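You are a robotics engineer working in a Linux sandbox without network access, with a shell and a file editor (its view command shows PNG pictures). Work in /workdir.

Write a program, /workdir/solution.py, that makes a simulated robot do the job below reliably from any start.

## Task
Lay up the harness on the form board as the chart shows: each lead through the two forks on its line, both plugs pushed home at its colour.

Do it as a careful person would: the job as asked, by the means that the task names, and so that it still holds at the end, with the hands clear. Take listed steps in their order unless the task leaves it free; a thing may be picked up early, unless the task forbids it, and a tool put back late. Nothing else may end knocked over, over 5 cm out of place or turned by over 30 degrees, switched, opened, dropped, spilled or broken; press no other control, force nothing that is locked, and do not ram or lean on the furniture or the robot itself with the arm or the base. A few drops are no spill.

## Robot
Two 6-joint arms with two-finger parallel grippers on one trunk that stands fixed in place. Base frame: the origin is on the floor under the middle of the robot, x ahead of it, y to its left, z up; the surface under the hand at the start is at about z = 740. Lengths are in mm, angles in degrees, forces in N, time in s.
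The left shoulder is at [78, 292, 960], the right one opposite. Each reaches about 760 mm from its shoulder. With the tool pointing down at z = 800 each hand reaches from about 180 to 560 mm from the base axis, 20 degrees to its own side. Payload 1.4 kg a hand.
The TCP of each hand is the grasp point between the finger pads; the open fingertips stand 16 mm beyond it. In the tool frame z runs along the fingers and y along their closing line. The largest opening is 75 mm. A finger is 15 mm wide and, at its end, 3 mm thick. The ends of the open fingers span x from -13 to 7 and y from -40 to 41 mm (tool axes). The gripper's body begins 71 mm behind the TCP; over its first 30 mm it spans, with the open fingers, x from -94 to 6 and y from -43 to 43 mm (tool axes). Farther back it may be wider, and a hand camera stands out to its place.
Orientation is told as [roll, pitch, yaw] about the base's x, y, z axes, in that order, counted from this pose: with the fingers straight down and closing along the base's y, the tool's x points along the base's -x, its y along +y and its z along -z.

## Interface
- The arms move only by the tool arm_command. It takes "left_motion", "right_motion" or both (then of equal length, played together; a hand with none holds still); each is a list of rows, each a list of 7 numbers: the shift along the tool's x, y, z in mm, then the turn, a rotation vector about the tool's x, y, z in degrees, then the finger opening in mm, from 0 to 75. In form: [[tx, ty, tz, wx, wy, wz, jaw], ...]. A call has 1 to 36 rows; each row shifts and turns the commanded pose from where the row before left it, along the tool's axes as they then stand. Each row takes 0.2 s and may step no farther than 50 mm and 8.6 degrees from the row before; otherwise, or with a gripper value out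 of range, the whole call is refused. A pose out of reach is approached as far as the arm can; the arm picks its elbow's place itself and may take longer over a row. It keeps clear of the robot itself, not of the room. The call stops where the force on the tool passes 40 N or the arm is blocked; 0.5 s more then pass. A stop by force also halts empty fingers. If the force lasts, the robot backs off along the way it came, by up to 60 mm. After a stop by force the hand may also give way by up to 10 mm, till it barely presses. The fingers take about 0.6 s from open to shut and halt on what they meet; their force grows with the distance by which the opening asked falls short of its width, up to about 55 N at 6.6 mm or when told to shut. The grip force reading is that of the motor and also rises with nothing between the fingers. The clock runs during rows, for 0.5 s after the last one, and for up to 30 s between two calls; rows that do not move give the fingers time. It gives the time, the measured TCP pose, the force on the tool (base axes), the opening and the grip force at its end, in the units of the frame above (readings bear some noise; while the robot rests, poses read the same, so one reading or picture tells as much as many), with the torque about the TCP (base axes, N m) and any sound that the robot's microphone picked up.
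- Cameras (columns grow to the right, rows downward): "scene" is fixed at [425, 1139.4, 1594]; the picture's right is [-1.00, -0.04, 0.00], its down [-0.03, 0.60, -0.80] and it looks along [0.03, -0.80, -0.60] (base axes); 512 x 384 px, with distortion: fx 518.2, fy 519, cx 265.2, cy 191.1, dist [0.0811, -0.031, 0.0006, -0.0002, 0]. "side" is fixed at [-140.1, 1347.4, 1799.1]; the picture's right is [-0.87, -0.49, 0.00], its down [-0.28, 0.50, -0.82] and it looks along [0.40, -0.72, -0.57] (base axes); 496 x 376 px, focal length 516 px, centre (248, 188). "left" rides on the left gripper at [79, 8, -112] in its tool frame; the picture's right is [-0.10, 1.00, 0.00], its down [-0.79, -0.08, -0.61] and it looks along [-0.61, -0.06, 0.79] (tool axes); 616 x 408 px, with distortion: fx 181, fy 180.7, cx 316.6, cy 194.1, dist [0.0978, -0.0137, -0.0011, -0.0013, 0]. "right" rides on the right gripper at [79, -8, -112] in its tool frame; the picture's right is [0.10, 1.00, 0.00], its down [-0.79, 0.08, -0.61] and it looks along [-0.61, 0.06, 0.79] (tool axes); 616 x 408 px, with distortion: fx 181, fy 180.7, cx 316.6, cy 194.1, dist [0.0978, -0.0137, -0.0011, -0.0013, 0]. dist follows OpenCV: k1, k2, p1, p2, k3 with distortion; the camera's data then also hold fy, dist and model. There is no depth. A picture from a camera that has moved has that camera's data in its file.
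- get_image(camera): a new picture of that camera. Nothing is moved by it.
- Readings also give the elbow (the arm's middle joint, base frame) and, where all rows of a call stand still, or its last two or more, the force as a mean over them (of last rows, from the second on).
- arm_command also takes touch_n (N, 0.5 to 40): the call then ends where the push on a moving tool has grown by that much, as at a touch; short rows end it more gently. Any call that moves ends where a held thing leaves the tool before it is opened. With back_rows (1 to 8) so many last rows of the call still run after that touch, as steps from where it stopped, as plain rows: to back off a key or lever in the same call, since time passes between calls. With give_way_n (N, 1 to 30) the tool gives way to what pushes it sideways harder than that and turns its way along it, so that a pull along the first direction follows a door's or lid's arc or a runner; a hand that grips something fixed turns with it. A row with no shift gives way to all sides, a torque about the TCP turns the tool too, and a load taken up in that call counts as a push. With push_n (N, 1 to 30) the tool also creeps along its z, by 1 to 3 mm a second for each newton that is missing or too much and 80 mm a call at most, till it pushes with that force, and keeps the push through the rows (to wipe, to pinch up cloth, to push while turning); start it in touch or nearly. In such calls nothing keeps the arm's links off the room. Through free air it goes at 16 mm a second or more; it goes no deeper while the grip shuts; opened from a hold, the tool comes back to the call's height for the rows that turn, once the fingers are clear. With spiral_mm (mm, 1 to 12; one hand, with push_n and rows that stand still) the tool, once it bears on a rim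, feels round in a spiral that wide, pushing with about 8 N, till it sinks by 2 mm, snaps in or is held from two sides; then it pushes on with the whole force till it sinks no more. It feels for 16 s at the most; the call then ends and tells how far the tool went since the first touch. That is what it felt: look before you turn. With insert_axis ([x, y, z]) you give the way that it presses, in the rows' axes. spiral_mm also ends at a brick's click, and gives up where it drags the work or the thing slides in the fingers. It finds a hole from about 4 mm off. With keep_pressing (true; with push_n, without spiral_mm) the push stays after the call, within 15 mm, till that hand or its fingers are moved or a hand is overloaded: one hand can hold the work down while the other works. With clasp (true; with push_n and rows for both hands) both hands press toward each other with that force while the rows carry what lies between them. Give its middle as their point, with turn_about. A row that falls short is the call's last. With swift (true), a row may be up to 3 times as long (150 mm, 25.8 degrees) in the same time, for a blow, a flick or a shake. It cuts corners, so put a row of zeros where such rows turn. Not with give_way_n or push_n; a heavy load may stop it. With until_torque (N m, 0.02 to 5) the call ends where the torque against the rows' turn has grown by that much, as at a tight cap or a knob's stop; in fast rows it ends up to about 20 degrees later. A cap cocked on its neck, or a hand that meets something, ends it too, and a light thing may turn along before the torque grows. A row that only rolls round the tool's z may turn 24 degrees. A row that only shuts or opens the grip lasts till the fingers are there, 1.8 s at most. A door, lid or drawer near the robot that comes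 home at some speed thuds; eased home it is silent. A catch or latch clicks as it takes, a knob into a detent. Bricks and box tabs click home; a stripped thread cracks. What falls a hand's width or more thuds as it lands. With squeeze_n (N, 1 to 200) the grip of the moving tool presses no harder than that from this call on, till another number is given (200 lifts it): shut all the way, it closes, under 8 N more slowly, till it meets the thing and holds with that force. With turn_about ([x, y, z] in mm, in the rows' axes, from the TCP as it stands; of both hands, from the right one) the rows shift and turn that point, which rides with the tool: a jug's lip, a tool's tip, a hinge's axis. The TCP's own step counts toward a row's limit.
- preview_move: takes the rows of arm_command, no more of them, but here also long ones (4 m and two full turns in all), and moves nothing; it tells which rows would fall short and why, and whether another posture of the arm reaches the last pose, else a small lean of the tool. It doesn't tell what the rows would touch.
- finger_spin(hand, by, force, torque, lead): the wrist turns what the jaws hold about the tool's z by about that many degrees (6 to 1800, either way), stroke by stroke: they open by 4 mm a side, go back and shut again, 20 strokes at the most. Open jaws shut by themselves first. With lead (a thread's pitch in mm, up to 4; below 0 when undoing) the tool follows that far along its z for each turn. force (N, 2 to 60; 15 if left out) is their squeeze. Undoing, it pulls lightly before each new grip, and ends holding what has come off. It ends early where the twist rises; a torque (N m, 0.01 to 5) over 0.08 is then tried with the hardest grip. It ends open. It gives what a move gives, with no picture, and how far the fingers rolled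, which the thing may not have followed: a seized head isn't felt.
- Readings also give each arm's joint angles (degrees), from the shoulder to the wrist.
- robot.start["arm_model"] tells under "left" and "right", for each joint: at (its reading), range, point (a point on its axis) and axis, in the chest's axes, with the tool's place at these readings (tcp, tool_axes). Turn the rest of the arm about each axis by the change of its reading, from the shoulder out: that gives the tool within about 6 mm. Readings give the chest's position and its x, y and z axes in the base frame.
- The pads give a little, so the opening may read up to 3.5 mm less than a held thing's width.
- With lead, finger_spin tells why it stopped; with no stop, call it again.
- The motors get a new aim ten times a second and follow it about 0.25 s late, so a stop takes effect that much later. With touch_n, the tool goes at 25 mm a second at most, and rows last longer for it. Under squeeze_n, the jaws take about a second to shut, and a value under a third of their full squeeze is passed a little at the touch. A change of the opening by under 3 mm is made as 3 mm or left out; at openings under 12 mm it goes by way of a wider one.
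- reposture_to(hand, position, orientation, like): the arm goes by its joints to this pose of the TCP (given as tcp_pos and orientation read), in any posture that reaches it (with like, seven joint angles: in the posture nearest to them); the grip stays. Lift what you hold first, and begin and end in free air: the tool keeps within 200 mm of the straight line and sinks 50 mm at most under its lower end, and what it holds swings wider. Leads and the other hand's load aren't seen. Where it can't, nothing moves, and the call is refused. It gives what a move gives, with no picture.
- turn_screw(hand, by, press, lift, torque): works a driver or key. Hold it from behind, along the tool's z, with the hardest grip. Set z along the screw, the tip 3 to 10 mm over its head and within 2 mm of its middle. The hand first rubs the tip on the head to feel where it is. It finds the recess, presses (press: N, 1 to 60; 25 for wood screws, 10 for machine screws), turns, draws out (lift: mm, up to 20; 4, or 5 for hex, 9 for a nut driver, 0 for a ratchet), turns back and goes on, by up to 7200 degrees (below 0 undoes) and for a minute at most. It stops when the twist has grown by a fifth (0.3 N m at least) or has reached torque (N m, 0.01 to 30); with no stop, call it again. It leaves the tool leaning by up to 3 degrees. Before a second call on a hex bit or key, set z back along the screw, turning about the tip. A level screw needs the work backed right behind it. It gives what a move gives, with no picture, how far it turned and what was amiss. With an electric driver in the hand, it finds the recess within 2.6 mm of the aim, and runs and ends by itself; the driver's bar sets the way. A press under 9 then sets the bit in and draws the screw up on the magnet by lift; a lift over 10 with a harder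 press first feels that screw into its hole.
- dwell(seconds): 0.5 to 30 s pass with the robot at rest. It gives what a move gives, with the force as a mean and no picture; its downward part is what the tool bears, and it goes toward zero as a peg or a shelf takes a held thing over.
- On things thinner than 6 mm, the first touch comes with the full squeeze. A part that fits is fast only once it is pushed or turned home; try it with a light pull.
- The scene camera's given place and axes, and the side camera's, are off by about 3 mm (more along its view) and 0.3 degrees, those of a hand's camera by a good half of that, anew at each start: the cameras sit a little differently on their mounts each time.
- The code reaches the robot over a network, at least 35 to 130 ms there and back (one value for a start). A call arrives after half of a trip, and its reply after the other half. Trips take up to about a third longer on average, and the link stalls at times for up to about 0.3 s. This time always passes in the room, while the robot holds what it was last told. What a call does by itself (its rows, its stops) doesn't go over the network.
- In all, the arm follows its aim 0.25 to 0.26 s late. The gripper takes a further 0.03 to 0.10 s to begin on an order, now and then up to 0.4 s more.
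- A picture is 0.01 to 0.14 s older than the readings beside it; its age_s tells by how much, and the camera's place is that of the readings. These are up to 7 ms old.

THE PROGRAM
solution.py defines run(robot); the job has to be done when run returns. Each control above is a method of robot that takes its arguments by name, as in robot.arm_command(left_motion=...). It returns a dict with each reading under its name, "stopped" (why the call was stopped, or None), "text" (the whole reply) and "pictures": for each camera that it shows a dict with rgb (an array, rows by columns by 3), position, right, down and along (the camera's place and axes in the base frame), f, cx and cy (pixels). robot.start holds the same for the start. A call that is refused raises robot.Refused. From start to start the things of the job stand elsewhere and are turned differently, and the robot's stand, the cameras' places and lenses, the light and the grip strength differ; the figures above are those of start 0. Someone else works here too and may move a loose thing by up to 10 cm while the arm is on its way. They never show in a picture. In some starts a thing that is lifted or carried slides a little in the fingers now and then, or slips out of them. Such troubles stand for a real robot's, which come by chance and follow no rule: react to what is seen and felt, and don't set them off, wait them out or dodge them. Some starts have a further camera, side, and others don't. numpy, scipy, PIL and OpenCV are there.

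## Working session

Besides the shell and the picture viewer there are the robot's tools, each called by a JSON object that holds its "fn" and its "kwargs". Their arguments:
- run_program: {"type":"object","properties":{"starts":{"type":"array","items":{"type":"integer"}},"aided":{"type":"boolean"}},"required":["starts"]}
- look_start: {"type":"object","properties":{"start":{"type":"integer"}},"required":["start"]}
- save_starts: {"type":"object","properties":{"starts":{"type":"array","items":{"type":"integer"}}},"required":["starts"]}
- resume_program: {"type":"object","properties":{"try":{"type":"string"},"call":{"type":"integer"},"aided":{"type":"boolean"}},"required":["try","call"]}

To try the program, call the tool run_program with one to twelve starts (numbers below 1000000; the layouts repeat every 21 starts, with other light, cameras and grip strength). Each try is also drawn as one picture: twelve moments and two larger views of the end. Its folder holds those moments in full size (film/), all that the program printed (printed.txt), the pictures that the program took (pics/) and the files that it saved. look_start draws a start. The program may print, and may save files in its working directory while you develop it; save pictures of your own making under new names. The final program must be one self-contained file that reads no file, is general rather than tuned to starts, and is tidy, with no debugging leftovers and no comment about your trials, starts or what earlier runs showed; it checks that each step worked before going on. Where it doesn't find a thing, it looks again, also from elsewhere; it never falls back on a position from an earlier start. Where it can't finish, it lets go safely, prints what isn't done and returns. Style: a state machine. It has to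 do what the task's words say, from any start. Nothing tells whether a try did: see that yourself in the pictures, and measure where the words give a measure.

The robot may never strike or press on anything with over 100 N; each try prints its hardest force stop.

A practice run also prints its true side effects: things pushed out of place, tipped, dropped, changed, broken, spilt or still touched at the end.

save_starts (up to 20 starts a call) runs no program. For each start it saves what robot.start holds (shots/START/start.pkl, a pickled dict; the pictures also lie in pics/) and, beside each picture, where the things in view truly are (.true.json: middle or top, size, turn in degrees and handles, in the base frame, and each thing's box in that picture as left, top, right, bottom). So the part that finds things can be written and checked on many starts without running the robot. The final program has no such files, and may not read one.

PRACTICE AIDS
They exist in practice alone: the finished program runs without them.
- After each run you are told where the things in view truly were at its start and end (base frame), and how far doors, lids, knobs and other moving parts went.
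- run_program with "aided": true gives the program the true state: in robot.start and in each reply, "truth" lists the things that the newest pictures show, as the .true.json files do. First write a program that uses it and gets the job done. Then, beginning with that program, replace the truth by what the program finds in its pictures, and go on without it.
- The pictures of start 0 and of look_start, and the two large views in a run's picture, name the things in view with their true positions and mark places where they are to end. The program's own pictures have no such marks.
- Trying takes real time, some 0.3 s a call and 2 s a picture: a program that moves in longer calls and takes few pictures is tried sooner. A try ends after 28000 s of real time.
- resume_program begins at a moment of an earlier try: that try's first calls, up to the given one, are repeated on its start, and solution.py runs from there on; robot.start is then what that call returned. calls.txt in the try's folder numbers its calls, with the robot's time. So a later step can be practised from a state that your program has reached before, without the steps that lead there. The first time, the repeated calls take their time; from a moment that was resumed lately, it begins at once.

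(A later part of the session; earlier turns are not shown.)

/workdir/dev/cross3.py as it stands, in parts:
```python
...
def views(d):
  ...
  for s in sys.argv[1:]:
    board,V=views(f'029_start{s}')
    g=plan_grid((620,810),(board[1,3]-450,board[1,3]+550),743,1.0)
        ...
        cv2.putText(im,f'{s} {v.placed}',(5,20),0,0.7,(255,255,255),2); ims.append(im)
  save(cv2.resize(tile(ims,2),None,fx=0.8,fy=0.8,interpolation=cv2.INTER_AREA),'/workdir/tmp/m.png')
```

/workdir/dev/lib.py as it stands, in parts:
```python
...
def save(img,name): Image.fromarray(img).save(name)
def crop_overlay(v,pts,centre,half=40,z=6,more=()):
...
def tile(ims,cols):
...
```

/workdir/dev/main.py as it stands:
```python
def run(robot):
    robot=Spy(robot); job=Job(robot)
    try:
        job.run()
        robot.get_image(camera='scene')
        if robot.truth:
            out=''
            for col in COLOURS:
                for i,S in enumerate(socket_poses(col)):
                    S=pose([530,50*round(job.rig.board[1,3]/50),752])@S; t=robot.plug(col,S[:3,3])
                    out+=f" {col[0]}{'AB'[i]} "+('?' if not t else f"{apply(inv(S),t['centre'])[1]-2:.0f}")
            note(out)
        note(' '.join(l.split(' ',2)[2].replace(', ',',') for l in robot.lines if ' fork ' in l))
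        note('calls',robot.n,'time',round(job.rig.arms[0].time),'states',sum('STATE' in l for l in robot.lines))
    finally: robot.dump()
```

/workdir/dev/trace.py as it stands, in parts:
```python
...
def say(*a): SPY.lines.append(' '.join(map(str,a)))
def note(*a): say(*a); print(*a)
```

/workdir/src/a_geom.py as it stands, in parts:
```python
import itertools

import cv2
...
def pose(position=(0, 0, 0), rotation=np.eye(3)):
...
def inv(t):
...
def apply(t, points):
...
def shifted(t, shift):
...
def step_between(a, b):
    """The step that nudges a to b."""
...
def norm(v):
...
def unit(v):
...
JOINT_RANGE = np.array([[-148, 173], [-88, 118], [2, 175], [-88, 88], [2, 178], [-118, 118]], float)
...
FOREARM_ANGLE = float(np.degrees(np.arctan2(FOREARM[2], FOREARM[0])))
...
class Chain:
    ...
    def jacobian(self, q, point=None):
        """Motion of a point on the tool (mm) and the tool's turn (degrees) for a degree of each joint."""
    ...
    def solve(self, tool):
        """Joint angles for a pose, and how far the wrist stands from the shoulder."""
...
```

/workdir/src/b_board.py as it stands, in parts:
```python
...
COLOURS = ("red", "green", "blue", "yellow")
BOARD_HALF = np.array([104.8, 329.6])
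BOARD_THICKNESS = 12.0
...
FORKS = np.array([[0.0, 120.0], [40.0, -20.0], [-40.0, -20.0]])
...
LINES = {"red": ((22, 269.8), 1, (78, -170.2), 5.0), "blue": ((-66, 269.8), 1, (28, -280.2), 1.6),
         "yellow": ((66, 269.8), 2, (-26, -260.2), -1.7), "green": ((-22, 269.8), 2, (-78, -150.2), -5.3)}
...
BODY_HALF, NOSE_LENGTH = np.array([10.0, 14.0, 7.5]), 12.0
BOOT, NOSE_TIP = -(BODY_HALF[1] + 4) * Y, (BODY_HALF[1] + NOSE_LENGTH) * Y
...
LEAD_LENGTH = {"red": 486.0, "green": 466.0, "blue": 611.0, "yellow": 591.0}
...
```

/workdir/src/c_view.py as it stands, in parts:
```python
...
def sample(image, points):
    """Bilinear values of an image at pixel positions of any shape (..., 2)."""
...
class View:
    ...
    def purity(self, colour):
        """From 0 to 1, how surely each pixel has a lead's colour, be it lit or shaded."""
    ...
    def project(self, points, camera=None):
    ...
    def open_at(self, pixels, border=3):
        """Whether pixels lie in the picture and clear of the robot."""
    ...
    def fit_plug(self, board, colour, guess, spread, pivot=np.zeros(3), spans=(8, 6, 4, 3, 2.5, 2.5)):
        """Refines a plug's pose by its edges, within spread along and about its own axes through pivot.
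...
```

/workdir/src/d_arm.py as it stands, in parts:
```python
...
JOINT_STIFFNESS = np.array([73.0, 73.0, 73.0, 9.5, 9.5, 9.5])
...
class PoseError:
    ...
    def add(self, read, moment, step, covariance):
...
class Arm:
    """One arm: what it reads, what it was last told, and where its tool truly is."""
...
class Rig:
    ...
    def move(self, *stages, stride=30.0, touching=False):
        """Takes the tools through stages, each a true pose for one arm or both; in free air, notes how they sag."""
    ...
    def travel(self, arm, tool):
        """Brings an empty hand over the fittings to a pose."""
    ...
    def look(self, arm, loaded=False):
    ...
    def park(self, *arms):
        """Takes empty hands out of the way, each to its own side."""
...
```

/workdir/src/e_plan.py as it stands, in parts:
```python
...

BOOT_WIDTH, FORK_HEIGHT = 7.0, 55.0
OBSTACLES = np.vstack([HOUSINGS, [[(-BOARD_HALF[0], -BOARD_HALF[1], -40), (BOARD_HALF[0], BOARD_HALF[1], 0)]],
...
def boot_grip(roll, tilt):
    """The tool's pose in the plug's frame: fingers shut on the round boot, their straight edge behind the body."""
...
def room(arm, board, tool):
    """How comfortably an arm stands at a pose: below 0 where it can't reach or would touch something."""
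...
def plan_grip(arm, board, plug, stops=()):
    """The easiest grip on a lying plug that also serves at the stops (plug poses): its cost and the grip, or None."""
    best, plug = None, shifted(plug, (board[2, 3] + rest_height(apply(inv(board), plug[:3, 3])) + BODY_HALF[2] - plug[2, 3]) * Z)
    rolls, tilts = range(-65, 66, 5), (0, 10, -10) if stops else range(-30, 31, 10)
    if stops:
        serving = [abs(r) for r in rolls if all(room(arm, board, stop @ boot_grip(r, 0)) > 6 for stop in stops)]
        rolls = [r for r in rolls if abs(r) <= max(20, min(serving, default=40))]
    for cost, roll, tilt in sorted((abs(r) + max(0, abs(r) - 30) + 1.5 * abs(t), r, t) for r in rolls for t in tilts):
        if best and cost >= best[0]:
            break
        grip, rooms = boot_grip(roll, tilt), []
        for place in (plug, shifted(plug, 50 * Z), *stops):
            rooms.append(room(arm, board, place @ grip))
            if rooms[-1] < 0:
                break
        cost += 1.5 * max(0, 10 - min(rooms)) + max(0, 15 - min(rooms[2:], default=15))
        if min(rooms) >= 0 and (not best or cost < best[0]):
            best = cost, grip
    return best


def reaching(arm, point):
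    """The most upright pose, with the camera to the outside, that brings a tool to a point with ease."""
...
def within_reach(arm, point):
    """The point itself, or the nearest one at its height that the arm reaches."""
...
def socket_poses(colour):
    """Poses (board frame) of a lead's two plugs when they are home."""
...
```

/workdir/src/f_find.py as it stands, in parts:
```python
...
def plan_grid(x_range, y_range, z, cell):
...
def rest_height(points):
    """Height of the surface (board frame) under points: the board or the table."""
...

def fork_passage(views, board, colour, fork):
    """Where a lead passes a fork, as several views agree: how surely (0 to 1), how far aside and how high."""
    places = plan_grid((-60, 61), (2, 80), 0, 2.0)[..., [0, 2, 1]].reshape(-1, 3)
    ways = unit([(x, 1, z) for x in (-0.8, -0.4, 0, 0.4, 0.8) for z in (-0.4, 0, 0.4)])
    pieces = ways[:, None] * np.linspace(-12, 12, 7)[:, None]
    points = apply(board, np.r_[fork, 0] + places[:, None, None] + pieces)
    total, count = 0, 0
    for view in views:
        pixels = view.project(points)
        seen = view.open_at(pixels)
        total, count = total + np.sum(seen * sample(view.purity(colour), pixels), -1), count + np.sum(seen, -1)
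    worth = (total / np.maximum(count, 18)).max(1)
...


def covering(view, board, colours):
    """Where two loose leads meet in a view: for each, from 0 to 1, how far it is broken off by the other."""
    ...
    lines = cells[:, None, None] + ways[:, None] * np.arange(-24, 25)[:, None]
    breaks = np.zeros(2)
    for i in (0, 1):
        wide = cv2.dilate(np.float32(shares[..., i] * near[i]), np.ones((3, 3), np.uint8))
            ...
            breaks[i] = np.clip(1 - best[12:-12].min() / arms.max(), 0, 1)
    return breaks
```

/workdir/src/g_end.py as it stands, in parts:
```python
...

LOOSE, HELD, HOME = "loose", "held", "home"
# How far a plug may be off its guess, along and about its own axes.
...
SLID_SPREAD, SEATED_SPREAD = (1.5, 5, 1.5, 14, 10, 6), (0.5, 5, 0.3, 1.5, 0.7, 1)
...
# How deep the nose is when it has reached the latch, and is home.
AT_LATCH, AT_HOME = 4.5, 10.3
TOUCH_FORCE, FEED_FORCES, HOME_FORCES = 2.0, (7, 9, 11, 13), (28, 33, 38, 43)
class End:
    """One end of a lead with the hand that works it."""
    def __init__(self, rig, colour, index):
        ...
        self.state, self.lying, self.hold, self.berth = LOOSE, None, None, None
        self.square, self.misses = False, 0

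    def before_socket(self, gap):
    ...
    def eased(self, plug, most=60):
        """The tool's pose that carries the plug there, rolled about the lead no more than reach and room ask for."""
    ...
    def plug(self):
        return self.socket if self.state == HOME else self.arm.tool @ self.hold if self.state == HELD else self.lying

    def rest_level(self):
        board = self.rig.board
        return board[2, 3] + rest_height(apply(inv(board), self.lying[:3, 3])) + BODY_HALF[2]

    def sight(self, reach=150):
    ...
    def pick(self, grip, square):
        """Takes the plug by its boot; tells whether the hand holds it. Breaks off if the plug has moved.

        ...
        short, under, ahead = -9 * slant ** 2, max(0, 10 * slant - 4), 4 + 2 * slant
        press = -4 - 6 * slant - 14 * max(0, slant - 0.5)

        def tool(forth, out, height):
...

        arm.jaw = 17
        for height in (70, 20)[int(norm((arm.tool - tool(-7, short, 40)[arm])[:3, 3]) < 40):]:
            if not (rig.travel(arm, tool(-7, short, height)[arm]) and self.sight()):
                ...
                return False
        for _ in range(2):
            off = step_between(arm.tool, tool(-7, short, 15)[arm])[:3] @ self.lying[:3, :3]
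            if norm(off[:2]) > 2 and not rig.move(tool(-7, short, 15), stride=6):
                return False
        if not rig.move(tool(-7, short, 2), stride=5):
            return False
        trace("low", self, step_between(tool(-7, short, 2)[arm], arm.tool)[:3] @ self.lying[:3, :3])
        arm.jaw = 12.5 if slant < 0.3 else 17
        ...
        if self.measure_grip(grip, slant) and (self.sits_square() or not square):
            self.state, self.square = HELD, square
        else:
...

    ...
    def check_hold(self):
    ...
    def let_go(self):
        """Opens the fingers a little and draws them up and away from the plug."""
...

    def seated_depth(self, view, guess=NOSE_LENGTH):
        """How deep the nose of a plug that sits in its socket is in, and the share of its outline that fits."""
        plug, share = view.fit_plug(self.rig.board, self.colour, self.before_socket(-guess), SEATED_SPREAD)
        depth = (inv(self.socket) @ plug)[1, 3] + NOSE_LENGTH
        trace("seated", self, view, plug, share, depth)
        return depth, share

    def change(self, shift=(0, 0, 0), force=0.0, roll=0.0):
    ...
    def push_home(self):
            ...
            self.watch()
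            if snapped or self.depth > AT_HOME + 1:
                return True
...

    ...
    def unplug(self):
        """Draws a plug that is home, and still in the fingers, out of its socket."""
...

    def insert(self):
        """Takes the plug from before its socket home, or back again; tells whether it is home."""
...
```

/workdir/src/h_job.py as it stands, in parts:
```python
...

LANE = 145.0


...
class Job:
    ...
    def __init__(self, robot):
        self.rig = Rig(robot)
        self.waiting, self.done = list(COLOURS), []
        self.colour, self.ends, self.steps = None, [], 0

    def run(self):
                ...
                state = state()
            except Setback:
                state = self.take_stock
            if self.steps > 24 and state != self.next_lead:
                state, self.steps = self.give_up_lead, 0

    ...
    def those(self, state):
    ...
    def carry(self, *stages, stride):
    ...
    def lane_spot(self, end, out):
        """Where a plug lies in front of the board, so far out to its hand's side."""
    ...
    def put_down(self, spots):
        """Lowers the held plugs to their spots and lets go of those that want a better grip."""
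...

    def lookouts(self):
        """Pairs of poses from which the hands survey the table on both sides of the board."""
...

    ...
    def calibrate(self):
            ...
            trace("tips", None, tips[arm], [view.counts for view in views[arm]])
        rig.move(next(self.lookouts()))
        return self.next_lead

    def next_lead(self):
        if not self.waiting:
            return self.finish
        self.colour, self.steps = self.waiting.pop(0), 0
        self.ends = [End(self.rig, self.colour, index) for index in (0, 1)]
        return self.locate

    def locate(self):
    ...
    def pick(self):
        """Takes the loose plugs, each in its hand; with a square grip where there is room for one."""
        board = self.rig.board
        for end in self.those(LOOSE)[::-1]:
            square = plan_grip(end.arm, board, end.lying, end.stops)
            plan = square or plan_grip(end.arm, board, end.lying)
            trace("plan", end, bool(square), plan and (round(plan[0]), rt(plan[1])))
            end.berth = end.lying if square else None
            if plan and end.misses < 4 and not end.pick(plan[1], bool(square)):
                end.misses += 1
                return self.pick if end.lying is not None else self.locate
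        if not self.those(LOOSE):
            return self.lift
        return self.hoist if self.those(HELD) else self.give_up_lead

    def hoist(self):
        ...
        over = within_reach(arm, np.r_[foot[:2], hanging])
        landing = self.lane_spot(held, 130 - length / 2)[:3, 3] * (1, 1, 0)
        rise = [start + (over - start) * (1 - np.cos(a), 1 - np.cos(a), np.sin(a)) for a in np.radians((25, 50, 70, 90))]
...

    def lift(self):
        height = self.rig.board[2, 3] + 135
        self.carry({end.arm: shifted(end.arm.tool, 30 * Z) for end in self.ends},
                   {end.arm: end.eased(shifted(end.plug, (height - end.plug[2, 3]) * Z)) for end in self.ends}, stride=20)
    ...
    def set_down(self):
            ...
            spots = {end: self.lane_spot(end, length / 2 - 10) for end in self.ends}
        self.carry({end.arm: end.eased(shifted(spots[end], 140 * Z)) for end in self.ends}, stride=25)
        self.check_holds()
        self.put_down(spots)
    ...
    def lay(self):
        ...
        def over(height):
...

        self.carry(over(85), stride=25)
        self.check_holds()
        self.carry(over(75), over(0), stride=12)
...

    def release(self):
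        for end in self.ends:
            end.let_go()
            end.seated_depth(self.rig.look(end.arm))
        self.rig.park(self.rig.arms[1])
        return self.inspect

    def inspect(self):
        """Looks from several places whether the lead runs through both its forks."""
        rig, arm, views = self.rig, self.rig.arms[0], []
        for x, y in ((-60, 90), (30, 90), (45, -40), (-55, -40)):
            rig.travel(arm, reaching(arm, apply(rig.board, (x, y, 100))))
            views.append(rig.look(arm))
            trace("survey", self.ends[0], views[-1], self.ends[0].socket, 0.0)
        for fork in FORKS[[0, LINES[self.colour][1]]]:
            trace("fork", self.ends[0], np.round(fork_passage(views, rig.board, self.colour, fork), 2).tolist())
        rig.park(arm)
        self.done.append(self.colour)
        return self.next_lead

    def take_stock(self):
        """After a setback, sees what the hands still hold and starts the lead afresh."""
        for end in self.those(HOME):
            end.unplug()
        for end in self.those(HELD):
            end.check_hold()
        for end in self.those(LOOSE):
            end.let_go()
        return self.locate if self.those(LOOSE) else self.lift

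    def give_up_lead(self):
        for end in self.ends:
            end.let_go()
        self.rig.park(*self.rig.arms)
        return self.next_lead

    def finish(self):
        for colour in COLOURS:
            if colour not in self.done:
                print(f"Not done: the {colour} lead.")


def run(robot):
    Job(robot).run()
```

```bash
cd /workdir; python3 - <<'E'
p='src/f_find.py'; s=open(p).read()
a=s.index("    breaks = np.zeros(2)\n"); b=s.index("    return breaks\n")+len("    return breaks\n")
s=s[:a]+'''    profiles = sample(np.float32(shares), lines)
    arms = np.minimum(profiles[:, :, :14].mean(2), profiles[:, :, -14:].mean(2))
    crossing = arms.max(1).clip(0, 0.8).prod(1).argmax()
    trace("cover", None, view, apply(board, grid[tuple(cells[crossing, ::-1])]), arms[crossing].max(0), [profiles[crossing, arms[crossing, :, i].argmax(), :, i] for i in (0, 1)])
    return np.zeros(2)
'''+s[b:]
open(p,'w').write(s)
E
cat > dev/cross4.py <<'E'
__name__='x'
exec(open('/workdir/dev/cross3.py').read())
ims=[]
def trace(tag,_,v,p,arms,prof):
    if arms.min()<0.15: return
    im=crop_overlay(v,[v.project(p)],v.project(p),30,4)
    cv2.putText(im,f'{s} {arms.round(2)}',(5,20),0,0.6,(255,255,255),2)
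    for pr,c in zip(prof,((100,150,255),(255,255,0))): cv2.polylines(im,[np.int32(np.c_[np.arange(len(pr))*5,230-60*pr])],False,c,1)
    ims.append(im)
for s in range(12):
    board,V=views(f'029_start{s}')
    for v in V: covering(v,board,('blue','yellow'))
save(tile(ims,6),'/workdir/tmp/m.png')
E
python3 dev/cross4.py
```

```text
(no output)
```

View /workdir/tmp/m.png

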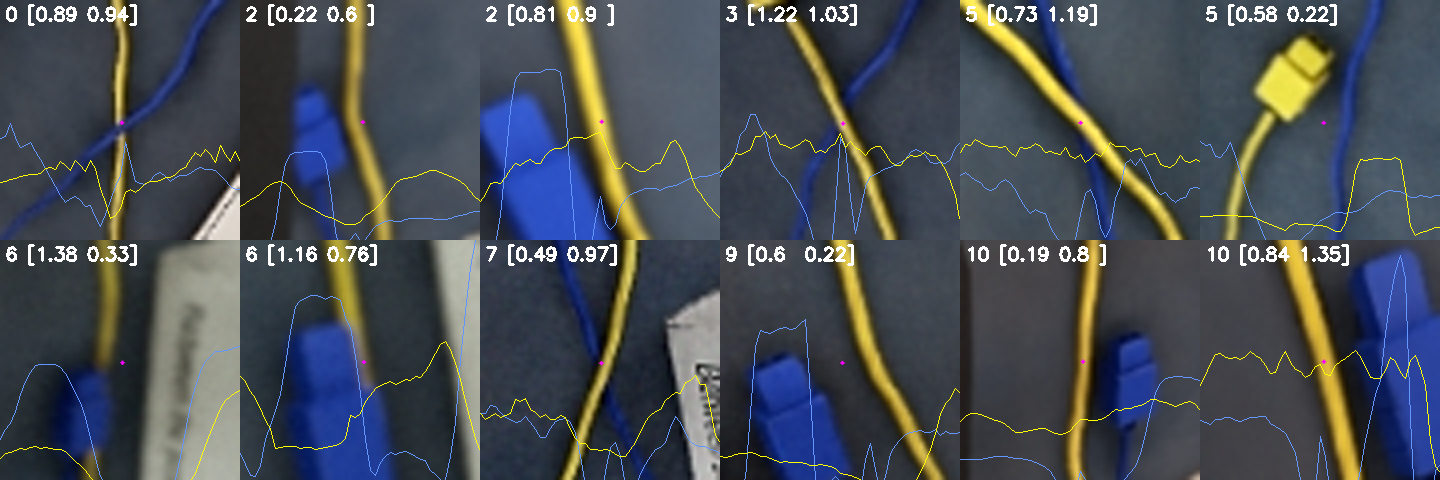

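```bash
cd /workdir; python3 - <<'E'
p='src/f_find.py'; s=open(p).read()
a=s.index("def covering(")
s=s[:a]+'''def best_way(worth):
    """The row, for each column, of the unbroken way across a map that gathers the most worth."""
    totals = [worth[:, 0]]
    for column in worth.T[1:]:
        before = np.pad(totals[-1], 1, constant_values=-np.inf)
        totals.append(column + np.max([before[:-2] - 0.1, before[1:-1], before[2:] - 0.1], 0))
    rows = [int(totals[-1].argmax())]
    for total in totals[-2::-1]:
        near = np.clip(rows[-1] + np.array([0, -1, 1]), 0, len(total) - 1)
        rows.append(near[np.argmax(total[near] - (0, 0.1, 0.1))])
    return np.array(rows[::-1])


def laying_order(views, board):
    """The colours in the order in which their loose leads come free: those in front first, upper before lower."""
    grid = plan_grid((-230, 300), (-560, 560), 3 - BOARD_THICKNESS, 1.5)
    points, nearest = apply(board, grid), np.where(np.all(np.abs(grid[..., :2]) < BOARD_HALF + 5, -1), 0, 450.0)
    plans = np.zeros((len(COLOURS), *nearest.shape))
    for view in views:
        pixels, far = view.project(points), norm(points - view.camera[:3, 3])
        better = view.open_at(pixels) & (far < nearest)
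        plans[:, better] = [sample(view.purity(colour), pixels[better]) for colour in COLOURS]
        nearest[better] = far[better]
    ranks = {}
    for colour, own in zip(COLOURS, plans):
        others = np.clip(2 * (plans.sum(0) - own) - 1, 0, 1)
        way = best_way(own - others), np.arange(own.shape[1])
        ranks[colour] = own[way] @ grid[way][:, 0] > 0, others[way].sum() // 1.5
        trace("rank", None, colour, round(own[way].sum() * 1.5), round(others[way].sum(), 1))
    return sorted(COLOURS, key=ranks.get)


'''
open(p,'w').write(s)
E
cat > dev/cross4.py <<'E'
__name__='x'
exec(open('/workdir/dev/cross3.py').read())
import time
def trace(tag,_,c,*a): print(c[0],*a,end=' | ')
for s in sys.argv[2:]:
    board,V=views(f'{sys.argv[1]}_start{s}'); t=time.time()
    print(s,end=': '); print(''.join(c[0] for c in laying_order(V,board)),round(time.time()-t,1))
E
python3 dev/cross4.py 029 0 1 2 3 4 5 6 7 8 9 10 11
```

```text
0: r 211 0.0 | g 367 0.0 | b 651 0.0 | y 607 0.3 | rgby 0.5
1: r 209 0.0 | g 253 0.0 | b 661 0.0 | y 632 0.0 | rgby 0.4
2: r 254 0.0 | g 343 0.0 | b 650 0.0 | y 592 1.9 | rgby 0.5
3: r 320 0.0 | g 170 0.0 | b 621 1.8 | y 614 0.0 | rgyb 0.5
4: r 209 0.0 | g 199 0.0 | b 637 1.2 | y 625 0.0 | rgby 0.4
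5: r 365 0.0 | g 168 0.0 | b 644 2.4 | y 615 0.0 | rgyb 0.4
6: r 198 0.0 | g 219 0.0 | b 659 0.0 | y 599 0.0 | rgby 0.5
7: r 115 0.0 | g 266 0.0 | b 643 2.9 | y 620 0.0 | rgyb 0.5
8: r 222 0.0 | g 297 0.0 | b 614 0.0 | y 625 0.0 | rgby 0.4
9: r 183 0.0 | g 297 0.0 | b 634 0.0 | y 640 0.0 | rgby 0.4
10: r 162 0.0 | g 305 0.0 | b 660 0.0 | y 636 0.0 | rgby 0.5
11: r 195 0.0 | g 227 0.0 | b 590 0.0 | y 615 0.0 | rgby 0.4
```

```bash
cd /workdir; sed -i 's|others\[way\].sum() // 1.5|round(others[way].sum())|' src/f_find.py; cat > dev/head2.py <<'E'
exec(open('/workdir/dev/lib.py').read())
st=pickle.load(open('/workdir/shots/0/start.pkl','rb'))
arms=[Arm(s,st) for s in ('left','right')]
for y0 in (50,0,-50,-100):
  board=pose([530,y0,752])
  for col in COLOURS:
    for i in (0,1):
        arm=arms[i]; S=board@socket_poses(col)[i]; out=''
        for roll in (-30,-20,-10,0,10,20,30):
            g=boot_grip(roll,0); T=S@g; q=arm.chain.solve(T)[0]
            lever=arm.chain.jacobian(q,apply(S,NOSE_TIP))[:3]/np.radians(1)/1000
            qq=q+np.degrees(lever.T@(36*S[:3,1])/JOINT_STIFFNESS)
            h=np.minimum(qq-JOINT_RANGE[:,0],JOINT_RANGE[:,1]-qq); h[2]=min(h[2],qq[2]-FOREARM_ANGLE-12)
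            r=min(room(arm,board,T),room(arm,board,S@pose([0,-30,0])@g))
            out+=f' {r:3.0f}/{h.min():3.0f}q{h.argmin()+1}'
        if min(int(x.split('q')[0]) for x in out.split('/')[1:][2:5])<5: print(y0,col[0]+'AB'[i],out)
E
python3 dev/head2.py; grep -h seated runs/02[67]_*/trace.txt | awk '{print $3,$6,$NF}' | tr '\n' ';'; echo; grep -h ' fork ' runs/027_*/trace.txt | cut -d' ' -f3- | tr '\n' ';'
```

```text
50 rA   32/ 35q6  32/ 35q6  27/ 35q6  10/ 20q4  -8/-11q3 -23/-18q4 -39/-26q4
50 rB  -82/-36q4 -68/-30q4 -53/-24q4 -37/-17q4 -22/ -9q3  -7/  8q3   8/ 35q4
50 gB  -30/-42q4 -17/-38q4  -6/-18q4  11/ -1q4  24/ 14q4  37/ 28q4  49/ 38q5
50 bB  -49/-32q4 -34/-25q4 -18/-18q4  -1/  3q4  15/ 25q4  31/ 44q4  27/ 41q5
50 yA   28/ 34q6  27/ 35q6  10/ 31q4  -7/-11q3 -24/-11q3 -41/-18q4 -56/-25q4
50 yB  -30/-34q4 -16/-29q4  -0/ -7q4  15/ 13q4  31/ 30q4  22/ 44q5   1/ 40q5
0 rA   38/ 41q6  38/ 41q6  22/ 33q4   6/ 12q4 -11/-15q4 -27/-22q4 -42/-29q4
0 rB  -75/-34q4 -60/-27q4 -45/-21q4 -29/-13q4 -13/-10q3   3/ 24q4  18/ 40q5
0 gA   40/ 42q5  40/ 43q6  39/ 39q4  22/ 22q4   6/  3q4 -16/-24q4 -25/-30q4
0 gB  -22/-39q4 -14/-27q4   8/ -6q4  22/  9q4  37/ 23q4  51/ 38q4  57/ 38q5
0 bB  -44/-28q4 -28/-21q4 -12/-14q4   4/ 12q4  21/ 33q4  37/ 40q6  27/ 40q6
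0 yA   28/ 40q6  22/ 40q6   6/ 23q4 -11/-11q3 -28/-14q4 -44/-21q4 -59/-28q4
0 yB  -25/-31q4 -16/-25q4   6/  3q4  23/ 21q4  39/ 38q4  22/ 44q6   1/ 42q5
-50 rA   44/ 41q5  32/ 43q4  16/ 24q4  -1/  3q4 -17/-19q4 -33/-26q4 -47/-32q4
-50 rB  -69/-31q4 -54/-24q4 -38/-17q4 -22/-10q3  -5/  5q3  11/ 34q4  27/ 42q5
-50 gA   46/ 40q5  46/ 45q5  31/ 31q4  16/ 14q4  -0/ -7q4 -16/-28q4 -31/-34q4
-50 gB  -23/-37q4  -2/-14q4  17/  3q4  32/ 18q4  48/ 33q4  52/ 44q5  49/ 39q5
-50 bB  -40/-25q4 -25/-17q4  -9/-11q3   8/ 20q4  26/ 34q6  31/ 34q6  27/ 34q6
-50 yA   28/ 41q5  16/ 36q4  -1/ 13q4 -17/-10q3 -33/-18q4 -49/-25q4 -64/-31q4
-100 rA   37/ 39q5  22/ 34q4   7/ 14q4  -9/-16q4 -24/-23q4 -39/-29q4 -54/-35q4
-100 rB  -64/-28q4 -49/-21q4 -33/-13q4 -16/-11q3   1/ 19q4  18/ 40q6  30/ 39q6
-100 gA   52/ 39q5  37/ 38q4  22/ 22q4   7/  4q4  -8/-25q4 -23/-31q4 -38/-37q4
-100 bA   55/ 38q5  52/ 41q4  37/ 26q4  22/ 11q4   7/ -5q4 -15/-29q4 -23/-38q4
-100 bB  -39/-21q4 -23/-13q4  -8/-12q3  10/ 26q4  25/ 28q6  25/ 28q6  25/ 28q6
-100 yA   22/ 40q5   7/ 26q4  -9/-10q3 -24/-14q4 -40/-21q4 -56/-28q4 -70/-34q4
rA 1.00 12.5;rB 0.91 11.9;gA 1.00 12.4;gB 0.90 12.4;bA 1.00 12.2;bB 0.91 11.4;yA 0.96 12.2;yB 0.84 12.3;rA 1.00 12.3;rB 0.88 10.9;gA 1.00 12.2;gB 1.00 12.6;bA 1.00 12.2;bB 0.92 11.6;yA 1.00 12.3;yB 0.88 12.7;rA 1.00 12.4;rB 0.92 10.9;gA 1.00 12.4;gB 0.96 12.3;bA 1.00 12.2;bB 0.88 11.2;rA 1.00 12.4;rB 0.87 11.5;gA 1.00 12.5;gB 0.90 12.3;bA 1.00 12.7;bB 0.92 12.3;yA 0.96 12.8;yB 0.80 12.3;rA 1.00 12.2;rB 0.88 10.8;gA 1.00 12.0;gB 1.00 12.3;bA 1.00 12.1;bB 0.96 11.4;yA 0.96 11.6;yB 0.88 12.5;rA 1.00 12.4;rB 0.90 11.9;gA 1.00 12.5;gB 0.85 11.8;bA 1.00 12.6;bB 0.96 11.0;yA 0.96 12.8;yB 0.90 12.5;rA 1.00 12.1;rB 0.88 11.5;gA 1.00 12.3;gB 1.00 12.2;bA 0.96 12.4;bB 0.96 11.9;yA 0.96 11.9;yB 1.00 12.5;rA 1.00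 12.2;rB 0.91 11.5;gA 0.96 11.8;gB 1.00 12.3;bA 1.00 12.2;bB 0.90 12.4;rA 1.00 11.8;rB 0.96 11.6;gA 1.00 11.9;gB 0.96 12.6;bA 1.00 12.4;bB 1.00 11.3;
rA [0.73, -6.0, 4.0];rA [0.97, -4.0, 8.0];gA [0.59, 8.0, 6.0];gA [0.83, 8.0, 2.0];bA [0.78, -6.0, 8.0];bA [0.73, -4.0, 2.0];yA [0.53, 6.0, 2.0];yA [1.0, -6.0, 8.0];rA [0.62, -4.0, 2.0];rA [0.99, -4.0, 8.0];gA [0.66, 6.0, 6.0];gA [0.89, 4.0, 12.0];bA [0.78, -6.0, 4.0];bA [0.83, -4.0, 4.0];yA [0.53, 12.0, 2.0];yA [1.0, -8.0, 8.0];rA [0.62, -6.0, 2.0];rA [0.99, -4.0, 8.0];gA [0.67, 6.0, 4.0];gA [0.89, 6.0, 10.0];bA [0.53, -2.0, 8.0];bA [0.99, 6.0, 4.0];rA [0.63, -4.0, 2.0];rA [0.99, -4.0, 10.0];gA [0.67, 6.0, 4.0];gA [0.93, 6.0, 10.0];bA [0.71, -8.0, 10.0];bA [0.95, -4.0, 8.0];
```

```bash
cd /workdir; python3 - <<'E'
def sub(p,pairs):
    s=open(p).read()
    for a,b in pairs:
        assert s.count(a)==1,(p,a,s.count(a))
        s=s.replace(a,b)
    open(p,'w').write(s)
sub('src/e_plan.py',[("max(0, 15 - min(rooms[2:], default=15))","1.5 * max(0, 18 - min(rooms[2:], default=18))")])
s=open('src/f_find.py').read()
a=s.index("def fork_passage("); b=s.index("def best_way(")
s=s[:a]+'''def misses_fork(views, board, colour, fork):
    """Whether several views agree that a lead passes a fork elsewhere than between its prongs."""
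    places = plan_grid((-70, 71), (2, 80), 0, 2.0)[..., [0, 2, 1]].reshape(-1, 3)
    ways = unit([(x, 1, z) for x in (-1.2, -0.8, -0.4, 0, 0.4, 0.8, 1.2) for z in (-0.4, 0, 0.4)])
    worth = 0
    for side in (-1, 1):
        points = apply(board, np.r_[fork, 0] + places[:, None, None] + side * ways[:, None] * np.arange(0, 16, 4.0)[:, None])
        total, count = 0, 0
        for view in views:
            pixels = view.project(points)
            seen = view.open_at(pixels)
            total, count = total + np.sum(seen * sample(view.purity(colour), pixels), -1), count + np.sum(seen, -1)
        worth = worth + (total / np.maximum(count, 10)).max(1) / 2
    inside = (np.abs(places[:, 0]) < FORK_HALF_GAP) & (places[:, 2] < FORK_HEIGHT - 10)
    trace("fork", None, colour[0], *[f"{worth[m].max():.2f}@{places[m][worth[m].argmax(), 0]:.0f},{places[m][worth[m].argmax(), 2]:.0f}" for m in (inside, ~inside)])
    return worth[~inside].max() > max(0.5, worth[inside].max() + 0.05)


'''+s[b:]
open('src/f_find.py','w').write(s)
sub('src/e_plan.py',[("BOOT_WIDTH, FORK_HEIGHT = 7.0, 55.0","BOOT_WIDTH, FORK_HEIGHT, FORK_HALF_GAP = 7.0, 55.0, 11.5")])
sub('src/g_end.py',[
('''LOOSE, HELD, HOME = "loose", "held", "home"''','''LOOSE, HELD, HOME, SEATED = "lying loose", "held", "home and held", "in its socket and let go"'''),
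("AT_LATCH, AT_HOME = 4.5, 10.3","AT_LATCH, AT_HOME = 4.5, 9.8"),
("self.depth > AT_HOME + 1:","self.depth > AT_HOME + 1.5:"),
("        self.square, self.misses = False, 0\n","        self.grip, self.square, self.misses = None, False, 0\n"),
("""        return self.socket if self.state == HOME else self.arm.tool @ self.hold if self.state == HELD else self.lying

    def rest_level(self):
        board = self.rig.board
        return board[2, 3] + rest_height(apply(inv(board), self.lying[:3, 3])) + BODY_HALF[2]
""","""        return self.lying if self.state == LOOSE else self.arm.tool @ self.hold if self.state == HELD else self.socket

    def rest_level(self):
        board = self.rig.board
        lying = board[2, 3] + rest_height(apply(inv(board), self.lying[:3, 3])) + BODY_HALF[2]
        return lying if self.state == LOOSE else self.socket[2, 3]
"""),
("        press = -4 - 6 * slant - 14 * max(0, slant - 0.5)\n","        press = -4 - 6 * slant - 14 * max(0, slant - 0.5) if self.state == LOOSE else 0\n"),
("""        for _ in range(2):
            off = step_between(arm.tool, tool(-7, short, 15)[arm])[:3] @ self.lying[:3, :3]
            if norm(off[:2]) > 2 and not rig.move(tool(-7, short, 15), stride=6):
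                return False
        if not rig.move(tool(-7, short, 2), stride=5):
            return False
""","""        for _ in range(2):
            if astray() > 2 and not rig.move(tool(-7, short, 15), stride=6):
                return False
        if astray() > 6 or not rig.move(tool(-7, short, 2), stride=5):
            return False
"""),
("""        arm.jaw = 17
        for height""","""        def astray():
            return norm((arm.tool - tool(-7, short, 0)[arm])[:2, 3])

        arm.jaw = 17
        for height"""),
("self.state, self.square = HELD, square","self.state, self.grip, self.square = HELD, grip, square"),
("""    def seated_depth(self, view, guess=NOSE_LENGTH):
        \"\"\"How deep the nose of a plug that sits in its socket is in, and the share of its outline that fits.\"\"\"
        plug, share = view.fit_plug(self.rig.board, self.colour, self.before_socket(-guess), SEATED_SPREAD)
        depth = (inv(self.socket) @ plug)[1, 3] + NOSE_LENGTH
        trace("seated", self, view, plug, share, depth)
        return depth, share
""","""    def sits_home(self):
        \"\"\"Looks from above, and in doubt once more from elsewhere, whether the plug sits all the way in its socket.\"\"\"
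        for shift in (45 * Z, 55 * Z + 20 * self.arm.outward):
            self.rig.travel(self.arm, shifted(self.socket @ self.grip, shift))
            view = self.rig.look(self.arm)
            plug, share = view.fit_plug(self.rig.board, self.colour, self.socket, SEATED_SPREAD)
            trace("seated", self, view, plug, share, (inv(self.socket) @ plug)[1, 3] + NOSE_LENGTH)
            if share > 0.55 and (inv(self.socket) @ plug)[1, 3] + NOSE_LENGTH > AT_HOME:
                return True
        return False
"""),
("""    def insert(self):""","""    def take_back(self):
        \"\"\"Grips a plug that was left in its socket again and draws it out. One that isn't there counts as loose.\"\"\"
        for _ in range(3):
            self.lying = self.socket
            if self.pick(self.grip, True):
                self.unplug()
            elif self.lying is None:
                self.state = LOOSE
            if self.state != SEATED:
                break

    def insert(self):"""),
])
sub('src/h_job.py',[
("LANE = 145.0\n","""# How far before the board's middle a lead is laid out, and how far apart the hands keep.
LANE, HAND_GAP = 145.0, 250.0
STEPS_PER_LEAD = 36
"""),
("""        self.waiting, self.done = list(COLOURS), []
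""","""        self.leads, self.waiting, self.routed, self.done = {}, [], set(), set()
"""),
("""            except Setback:
                state = self.take_stock
            if self.steps > 24 and state != self.next_lead:
""","""            except (Setback, self.rig.robot.Refused):
                state = self.take_stock
            if self.steps > STEPS_PER_LEAD and state != self.next_lead:
"""),
("""    def lookouts(self):""","""    def aloft(self):
        \"\"\"How high over the board the lower of the held plugs is.\"\"\"
        return min(end.plug[2, 3] for end in self.those(HELD)) - self.rig.board[2, 3]

    def lookouts(self):"""),
("""        rig.move(next(self.lookouts()))
        return self.next_lead

    def next_lead(self):
        if not self.waiting:
            return self.finish
        self.colour, self.steps = self.waiting.pop(0), 0
        self.ends = [End(self.rig, self.colour, index) for index in (0, 1)]
        return self.locate
""","""        return self.survey

    def survey(self):
        \"\"\"Looks along both sides of the board to see in which order the leads come free.

        Each lead has a second turn, in which it is checked once more or tried again.\"\"\"
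        rig, views = self.rig, []
        for x, y in ((-130, 120), (-130, -120), (130, -120), (130, 120)):
            points = {arm: apply(rig.board, (x, y, 110) + 170 * arm.outward) for arm in rig.arms}
            rig.move({arm: reaching(arm, within_reach(arm, point)) for arm, point in points.items()})
            views += [rig.look(arm) for arm in rig.arms]
        rig.move(next(self.lookouts()))
        self.waiting = 2 * laying_order(views, rig.board)
        self.leads = {colour: [End(rig, colour, index) for index in (0, 1)] for colour in COLOURS}
        return self.next_lead

    def next_lead(self):
        if not self.waiting:
            return self.finish
        self.colour, self.steps = self.waiting.pop(0), 0
        self.ends = self.leads[self.colour]
        for end in self.ends:
            end.lying, end.misses = None, 0
        return self.inspect_plugs if self.those(SEATED) else self.locate
"""),
("""        \"\"\"Takes the loose plugs, each in its hand; with a square grip where there is room for one.\"\"\"
        board = self.rig.board
        for end in self.those(LOOSE)[::-1]:
            square""","""        \"\"\"Takes the loose plugs, each in its hand; with a square grip where there is room for one.

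        If neither hand can take its plug, they try each other's.\"\"\"
        board, (first, second) = self.rig.board, self.ends
        for end in self.those(LOOSE)[::-1]:
            if self.those(HELD) and first.plug[1, 3] - second.plug[1, 3] < HAND_GAP:
                break
            square"""),
("""        if not self.those(LOOSE):
            return self.lift
        return self.hoist if self.those(HELD) else self.give_up_lead
""","""        if self.those(HELD):
            return self.hoist if self.those(LOOSE) else self.lift
        self.rig.park(*self.rig.arms)
        first.lying, second.lying, first.misses, second.misses = second.lying, first.lying, 2, 2
        return self.pick
"""),
("landing = self.lane_spot(held, 130 - length / 2)[:3, 3] * (1, 1, 0)","landing = self.lane_spot(held, 130 - length / 2)[:3, 3] * (1, 1, 0) + 15 * X"),
("""        height = self.rig.board[2, 3] + 135
""","""        \"\"\"Raises both plugs till the lead between them hangs above the forks.\"\"\"
        span = norm((self.ends[0].plug - self.ends[1].plug)[:2, 3])
        sag = np.sqrt(max(0, LEAD_LENGTH[self.colour] ** 2 - span ** 2)) / 2
        height = self.rig.board[2, 3] + np.clip(sag + 30, 135, 260)
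        self.routed.discard(self.colour)
"""),
("""        self.carry({end.arm: end.eased(shifted(spots[end], 140 * Z)) for end in self.ends}, stride=25)
""","""        self.carry({end.arm: end.eased(shifted(spots[end], (self.aloft() + 5) * Z)) for end in self.ends}, stride=25)
"""),
("        self.carry(over(85), stride=25)\n","        self.carry(over(max(85, self.aloft() - 50)), over(85), stride=25)\n"),
])
s=open('src/h_job.py').read()
a=s.index("    def release(self):"); b=s.index("def run(robot)")
s=s[:a]+'''    def release(self):
        for end in self.those(HOME):
            end.let_go()
            end.state = SEATED
        return self.inspect_plugs

    def inspect_plugs(self):
        """Looks whether both plugs sit home; one that doesn't is drawn out and plugged in anew."""
        faulty = [end for end in self.ends if end.state != SEATED or not end.sits_home()]
        if not faulty:
            return self.next_lead if self.colour in self.done else self.inspect_forks
        self.done.discard(self.colour)
        for end in faulty:
            if end.state == SEATED:
                end.take_back()
        return self.plug_in if all(end.state == HELD for end in faulty) else self.take_stock

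    def inspect_forks(self):
        """Looks from several places whether the lead runs through both its forks."""
        rig, arm, views = self.rig, self.rig.arms[0], []
        if self.colour not in self.routed:
            rig.park(rig.arms[1])
            for x, y in ((-60, 90), (30, 90), (45, -40), (-55, -40)):
                rig.travel(arm, reaching(arm, apply(rig.board, (x, y, 100))))
                views.append(rig.look(arm))
                trace("survey", self.ends[0], views[-1], self.ends[0].socket, 0.0)
            rig.park(arm)
            if any([misses_fork(views, rig.board, self.colour, fork) for fork in FORKS[[0, LINES[self.colour][1]]]]):
                return self.take_stock
        self.routed.add(self.colour)
        self.done.add(self.colour)
        return self.next_lead

    def take_stock(self):
        """After a setback, sees what the hands still hold, frees the plugs from their sockets and starts afresh."""
        for end in self.those(HOME):
            end.unplug()
        for end in self.those(HELD):
            end.check_hold()
        for end in self.those(LOOSE):
            end.let_go()
        for end in self.those(SEATED):
            end.take_back()
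        return self.give_up_lead if self.those(SEATED) else self.locate if self.those(LOOSE) else self.lift

    def give_up_lead(self):
        """Lets go of the lead; what hangs free of the board is laid down in front of it first."""
        if self.those(HELD) and self.aloft() > 70:
            for end in self.ends:
                end.square = False
            with contextlib.suppress(Setback):
                self.put_down({end: self.lane_spot(end, LEAD_LENGTH[self.colour] / 2 - 10) for end in self.those(HELD)})
        for end in self.those(HELD) + self.those(HOME):
            end.let_go()
            end.state = SEATED if end.state == HOME else LOOSE
        self.rig.park(*self.rig.arms)
        return self.next_lead

    def finish(self):
        if self.leads:
            self.rig.park(*self.rig.arms)
        for colour in COLOURS:
            if colour not in self.done:
                print(f"Not done: the {colour} lead.")


'''+s[b:]
open('src/h_job.py','w').write(s)
sub('src/a_geom.py',[("import itertools\n","import contextlib\nimport itertools\n")])
sub('dev/main.py',[("note(' '.join(l.split(' ',2)[2].replace(', ',',') for l in robot.lines if ' fork ' in l))","say(' '.join(l.split(' ',2)[2] for l in robot.lines if ' fork ' in l))")])
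E
bash dev/mk.sh dev/main.py
```

```text
(no output)
```

{"fn": "run_program", "kwargs": {"starts": [3,5,7,11], "aided": true}}

```text
start 3: the program ran to its end; ended at 581 s after 434 calls; force stops 0; side effects: none; picture: runs/030_start3/film.png
truly, at the start (base frame, mm): red lead middle [370.0, 97.0, 743.0]; red plug middle [380.0, 342.0, 747.0], turned -2.0 degrees; red plug middle [360.0, -148.0, 747.0], turned 178.0 degrees; blue lead middle [733.0, -159.0, 743.0]; blue plug middle [768.0, 145.0, 747.0], turned -6.0 degrees; blue plug middle [688.0, -460.0, 747.0], turned 177.0 degrees; yellow lead middle [690.0, 5.0, 743.0]; yellow plug middle [666.0, 299.0, 747.0], turned 7.0 degrees; yellow plug middle [765.0, -273.0, 748.0], turned -146.0 degrees; green lead middle [389.0, -286.0, 743.0]; green plug middle [385.0, -50.0, 747.0], turned 1.0 degrees; green plug middle [392.0, -521.0, 747.0], turned -179.0 degrees
truly, at the end (base frame, mm): red lead middle [543.0, -55.0, 760.0]; red plug middle [552.0, 158.0, 772.0], turned 1.0 degrees; red plug middle [608.0, -258.0, 772.0], turned -180.0 degrees; blue lead middle [547.0, -90.0, 764.0]; blue plug middle [464.0, 158.0, 772.0], turned 0.0 degrees; blue plug middle [558.0, -368.0, 773.0], turned -180.0 degrees; yellow lead middle [512.0, -80.0, 764.0]; yellow plug middle [596.0, 157.0, 773.0], turned 0.0 degrees; yellow plug middle [504.0, -348.0, 772.0], turned -180.0 degrees; green lead middle [509.0, -49.0, 762.0]; green plug middle [508.0, 158.0, 772.0], turned 0.0 degrees; green plug middle [452.0, -238.0, 772.0], turned -179.0 degrees
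 rA 0 rB -0 gA 0 gB -0 bA 0 bB -0 yA -1 yB -0
calls 434 time 581 states 60
real 1269

start 5: the program ran to its end; ended at 624 s after 450 calls; force stops 1, the hardest at 40 N; side effects: none; picture: runs/030_start5/film.png
truly, at the start (base frame, mm): red lead middle [374.0, 105.0, 743.0]; red plug middle [384.0, 350.0, 747.0], turned -2.0 degrees; red plug middle [364.0, -140.0, 747.0], turned 178.0 degrees; blue lead middle [718.0, -138.0, 743.0]; blue plug middle [738.0, 168.0, 747.0], turned 0.0 degrees; blue plug middle [699.0, -444.0, 747.0], turned 176.0 degrees; yellow lead middle [737.0, 90.0, 744.0]; yellow plug middle [721.0, 381.0, 747.0], turned -4.0 degrees; yellow plug middle [740.0, -194.0, 747.0], turned 156.0 degrees; green lead middle [373.0, -282.0, 743.0]; green plug middle [390.0, -47.0, 747.0], turned -4.0 degrees; green plug middle [356.0, -516.0, 747.0], turned 176.0 degrees
truly, at the end (base frame, mm): red lead middle [543.0, -54.0, 760.0]; red plug middle [552.0, 158.0, 772.0], turned 1.0 degrees; red plug middle [608.0, -258.0, 773.0], turned -180.0 degrees; blue lead middle [548.0, -90.0, 764.0]; blue plug middle [464.0, 158.0, 772.0], turned 0.0 degrees; blue plug middle [558.0, -368.0, 773.0], turned -180.0 degrees; yellow lead middle [503.0, -100.0, 763.0]; yellow plug middle [596.0, 157.0, 773.0], turned 0.0 degrees; yellow plug middle [504.0, -348.0, 772.0], turned 179.0 degrees; green lead middle [507.0, -50.0, 762.0]; green plug middle [508.0, 158.0, 772.0], turned 0.0 degrees; green plug middle [452.0, -238.0, 772.0], turned -180.0 degrees
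 rA 0 rB -0 gA 0 gB -0 bA 0 bB -0 yA -1 yB -0
calls 450 time 624 states 61
real 1339

start 7: the program ran to its end; ended at 703 s after 591 calls; force stops 0; side effects: none; picture: runs/030_start7/film.png
truly, at the start (base frame, mm): red lead middle [383.0, 303.0, 743.0]; red plug middle [414.0, 546.0, 747.0], turned -7.0 degrees; red plug middle [352.0, 60.0, 747.0], turned 173.0 degrees; blue lead middle [747.0, -28.0, 743.0]; blue plug middle [714.0, 277.0, 747.0], turned 3.0 degrees; blue plug middle [769.0, -333.0, 747.0], turned -175.0 degrees; yellow lead middle [726.0, 192.0, 744.0]; yellow plug middle [769.0, 482.0, 747.0], turned 0.0 degrees; yellow plug middle [696.0, -94.0, 747.0], turned -165.0 degrees; green lead middle [377.0, -171.0, 743.0]; green plug middle [392.0, 64.0, 747.0], turned -4.0 degrees; green plug middle [362.0, -405.0, 747.0], turned 176.0 degrees
truly, at the end (base frame, mm): red lead middle [542.0, 96.0, 760.0]; red plug middle [552.0, 308.0, 772.0], turned 0.0 degrees; red plug middle [608.0, -108.0, 772.0], turned -179.0 degrees; blue lead middle [547.0, 59.0, 765.0]; blue plug middle [464.0, 308.0, 772.0], turned 0.0 degrees; blue plug middle [558.0, -218.0, 773.0], turned 180.0 degrees; yellow lead middle [498.0, 39.0, 773.0]; yellow plug middle [595.0, 307.0, 772.0], turned -2.0 degrees; yellow plug middle [503.0, -196.0, 773.0], turned -177.0 degrees; green lead middle [508.0, 101.0, 762.0]; green plug middle [508.0, 308.0, 772.0], turned 0.0 degrees; green plug middle [452.0, -88.0, 772.0], turned -179.0 degrees
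 rA 0 rB -0 gA 0 gB -0 bA 0 bB -0 yA -1 yB -2
calls 591 time 703 states 65
real 1527

start 11: the program ran to its end; ended at 1327 s after 1001 calls; force stops 0; side effects: none; picture: runs/030_start11/film.png
truly, at the start (base frame, mm): red lead middle [384.0, 182.0, 743.0]; red plug middle [415.0, 425.0, 747.0], turned -7.0 degrees; red plug middle [353.0, -62.0, 747.0], turned 173.0 degrees; blue lead middle [750.0, -56.0, 743.0]; blue plug middle [773.0, 244.0, 747.0], turned 12.0 degrees; blue plug middle [729.0, -361.0, 747.0], turned 175.0 degrees; yellow lead middle [678.0, 117.0, 743.0]; yellow plug middle [667.0, 414.0, 747.0], turned 2.0 degrees; yellow plug middle [688.0, -180.0, 747.0], turned -178.0 degrees; green lead middle [403.0, -213.0, 743.0]; green plug middle [383.0, 21.0, 747.0], turned 5.0 degrees; green plug middle [423.0, -448.0, 747.0], turned -175.0 degrees
truly, at the end (base frame, mm): red lead middle [473.0, 42.0, 758.0]; red plug middle [370.0, 248.0, 748.0], turned 35.0 degrees; red plug middle [616.0, -144.0, 759.0], turned -150.0 degrees; blue lead middle [722.0, -1.0, 763.0]; blue plug middle [699.0, -141.0, 776.0], turned 155.0 degrees; yellow lead middle [521.0, 10.0, 764.0]; yellow plug middle [596.0, 258.0, 772.0], turned 0.0 degrees; yellow plug middle [504.0, -248.0, 772.0], turned 179.0 degrees; green lead middle [503.0, 40.0, 760.0]; green plug middle [508.0, 258.0, 772.0], turned 1.0 degrees; green plug middle [452.0, -138.0, 772.0], turned -180.0 degrees
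Not done: the red lead.
Not done: the blue lead.
 rA -10 rB -14 gA 0 gB -0 bA -399 bB -127 yA 0 yB -0
calls 1001 time 1326 states 141
real 3191
```

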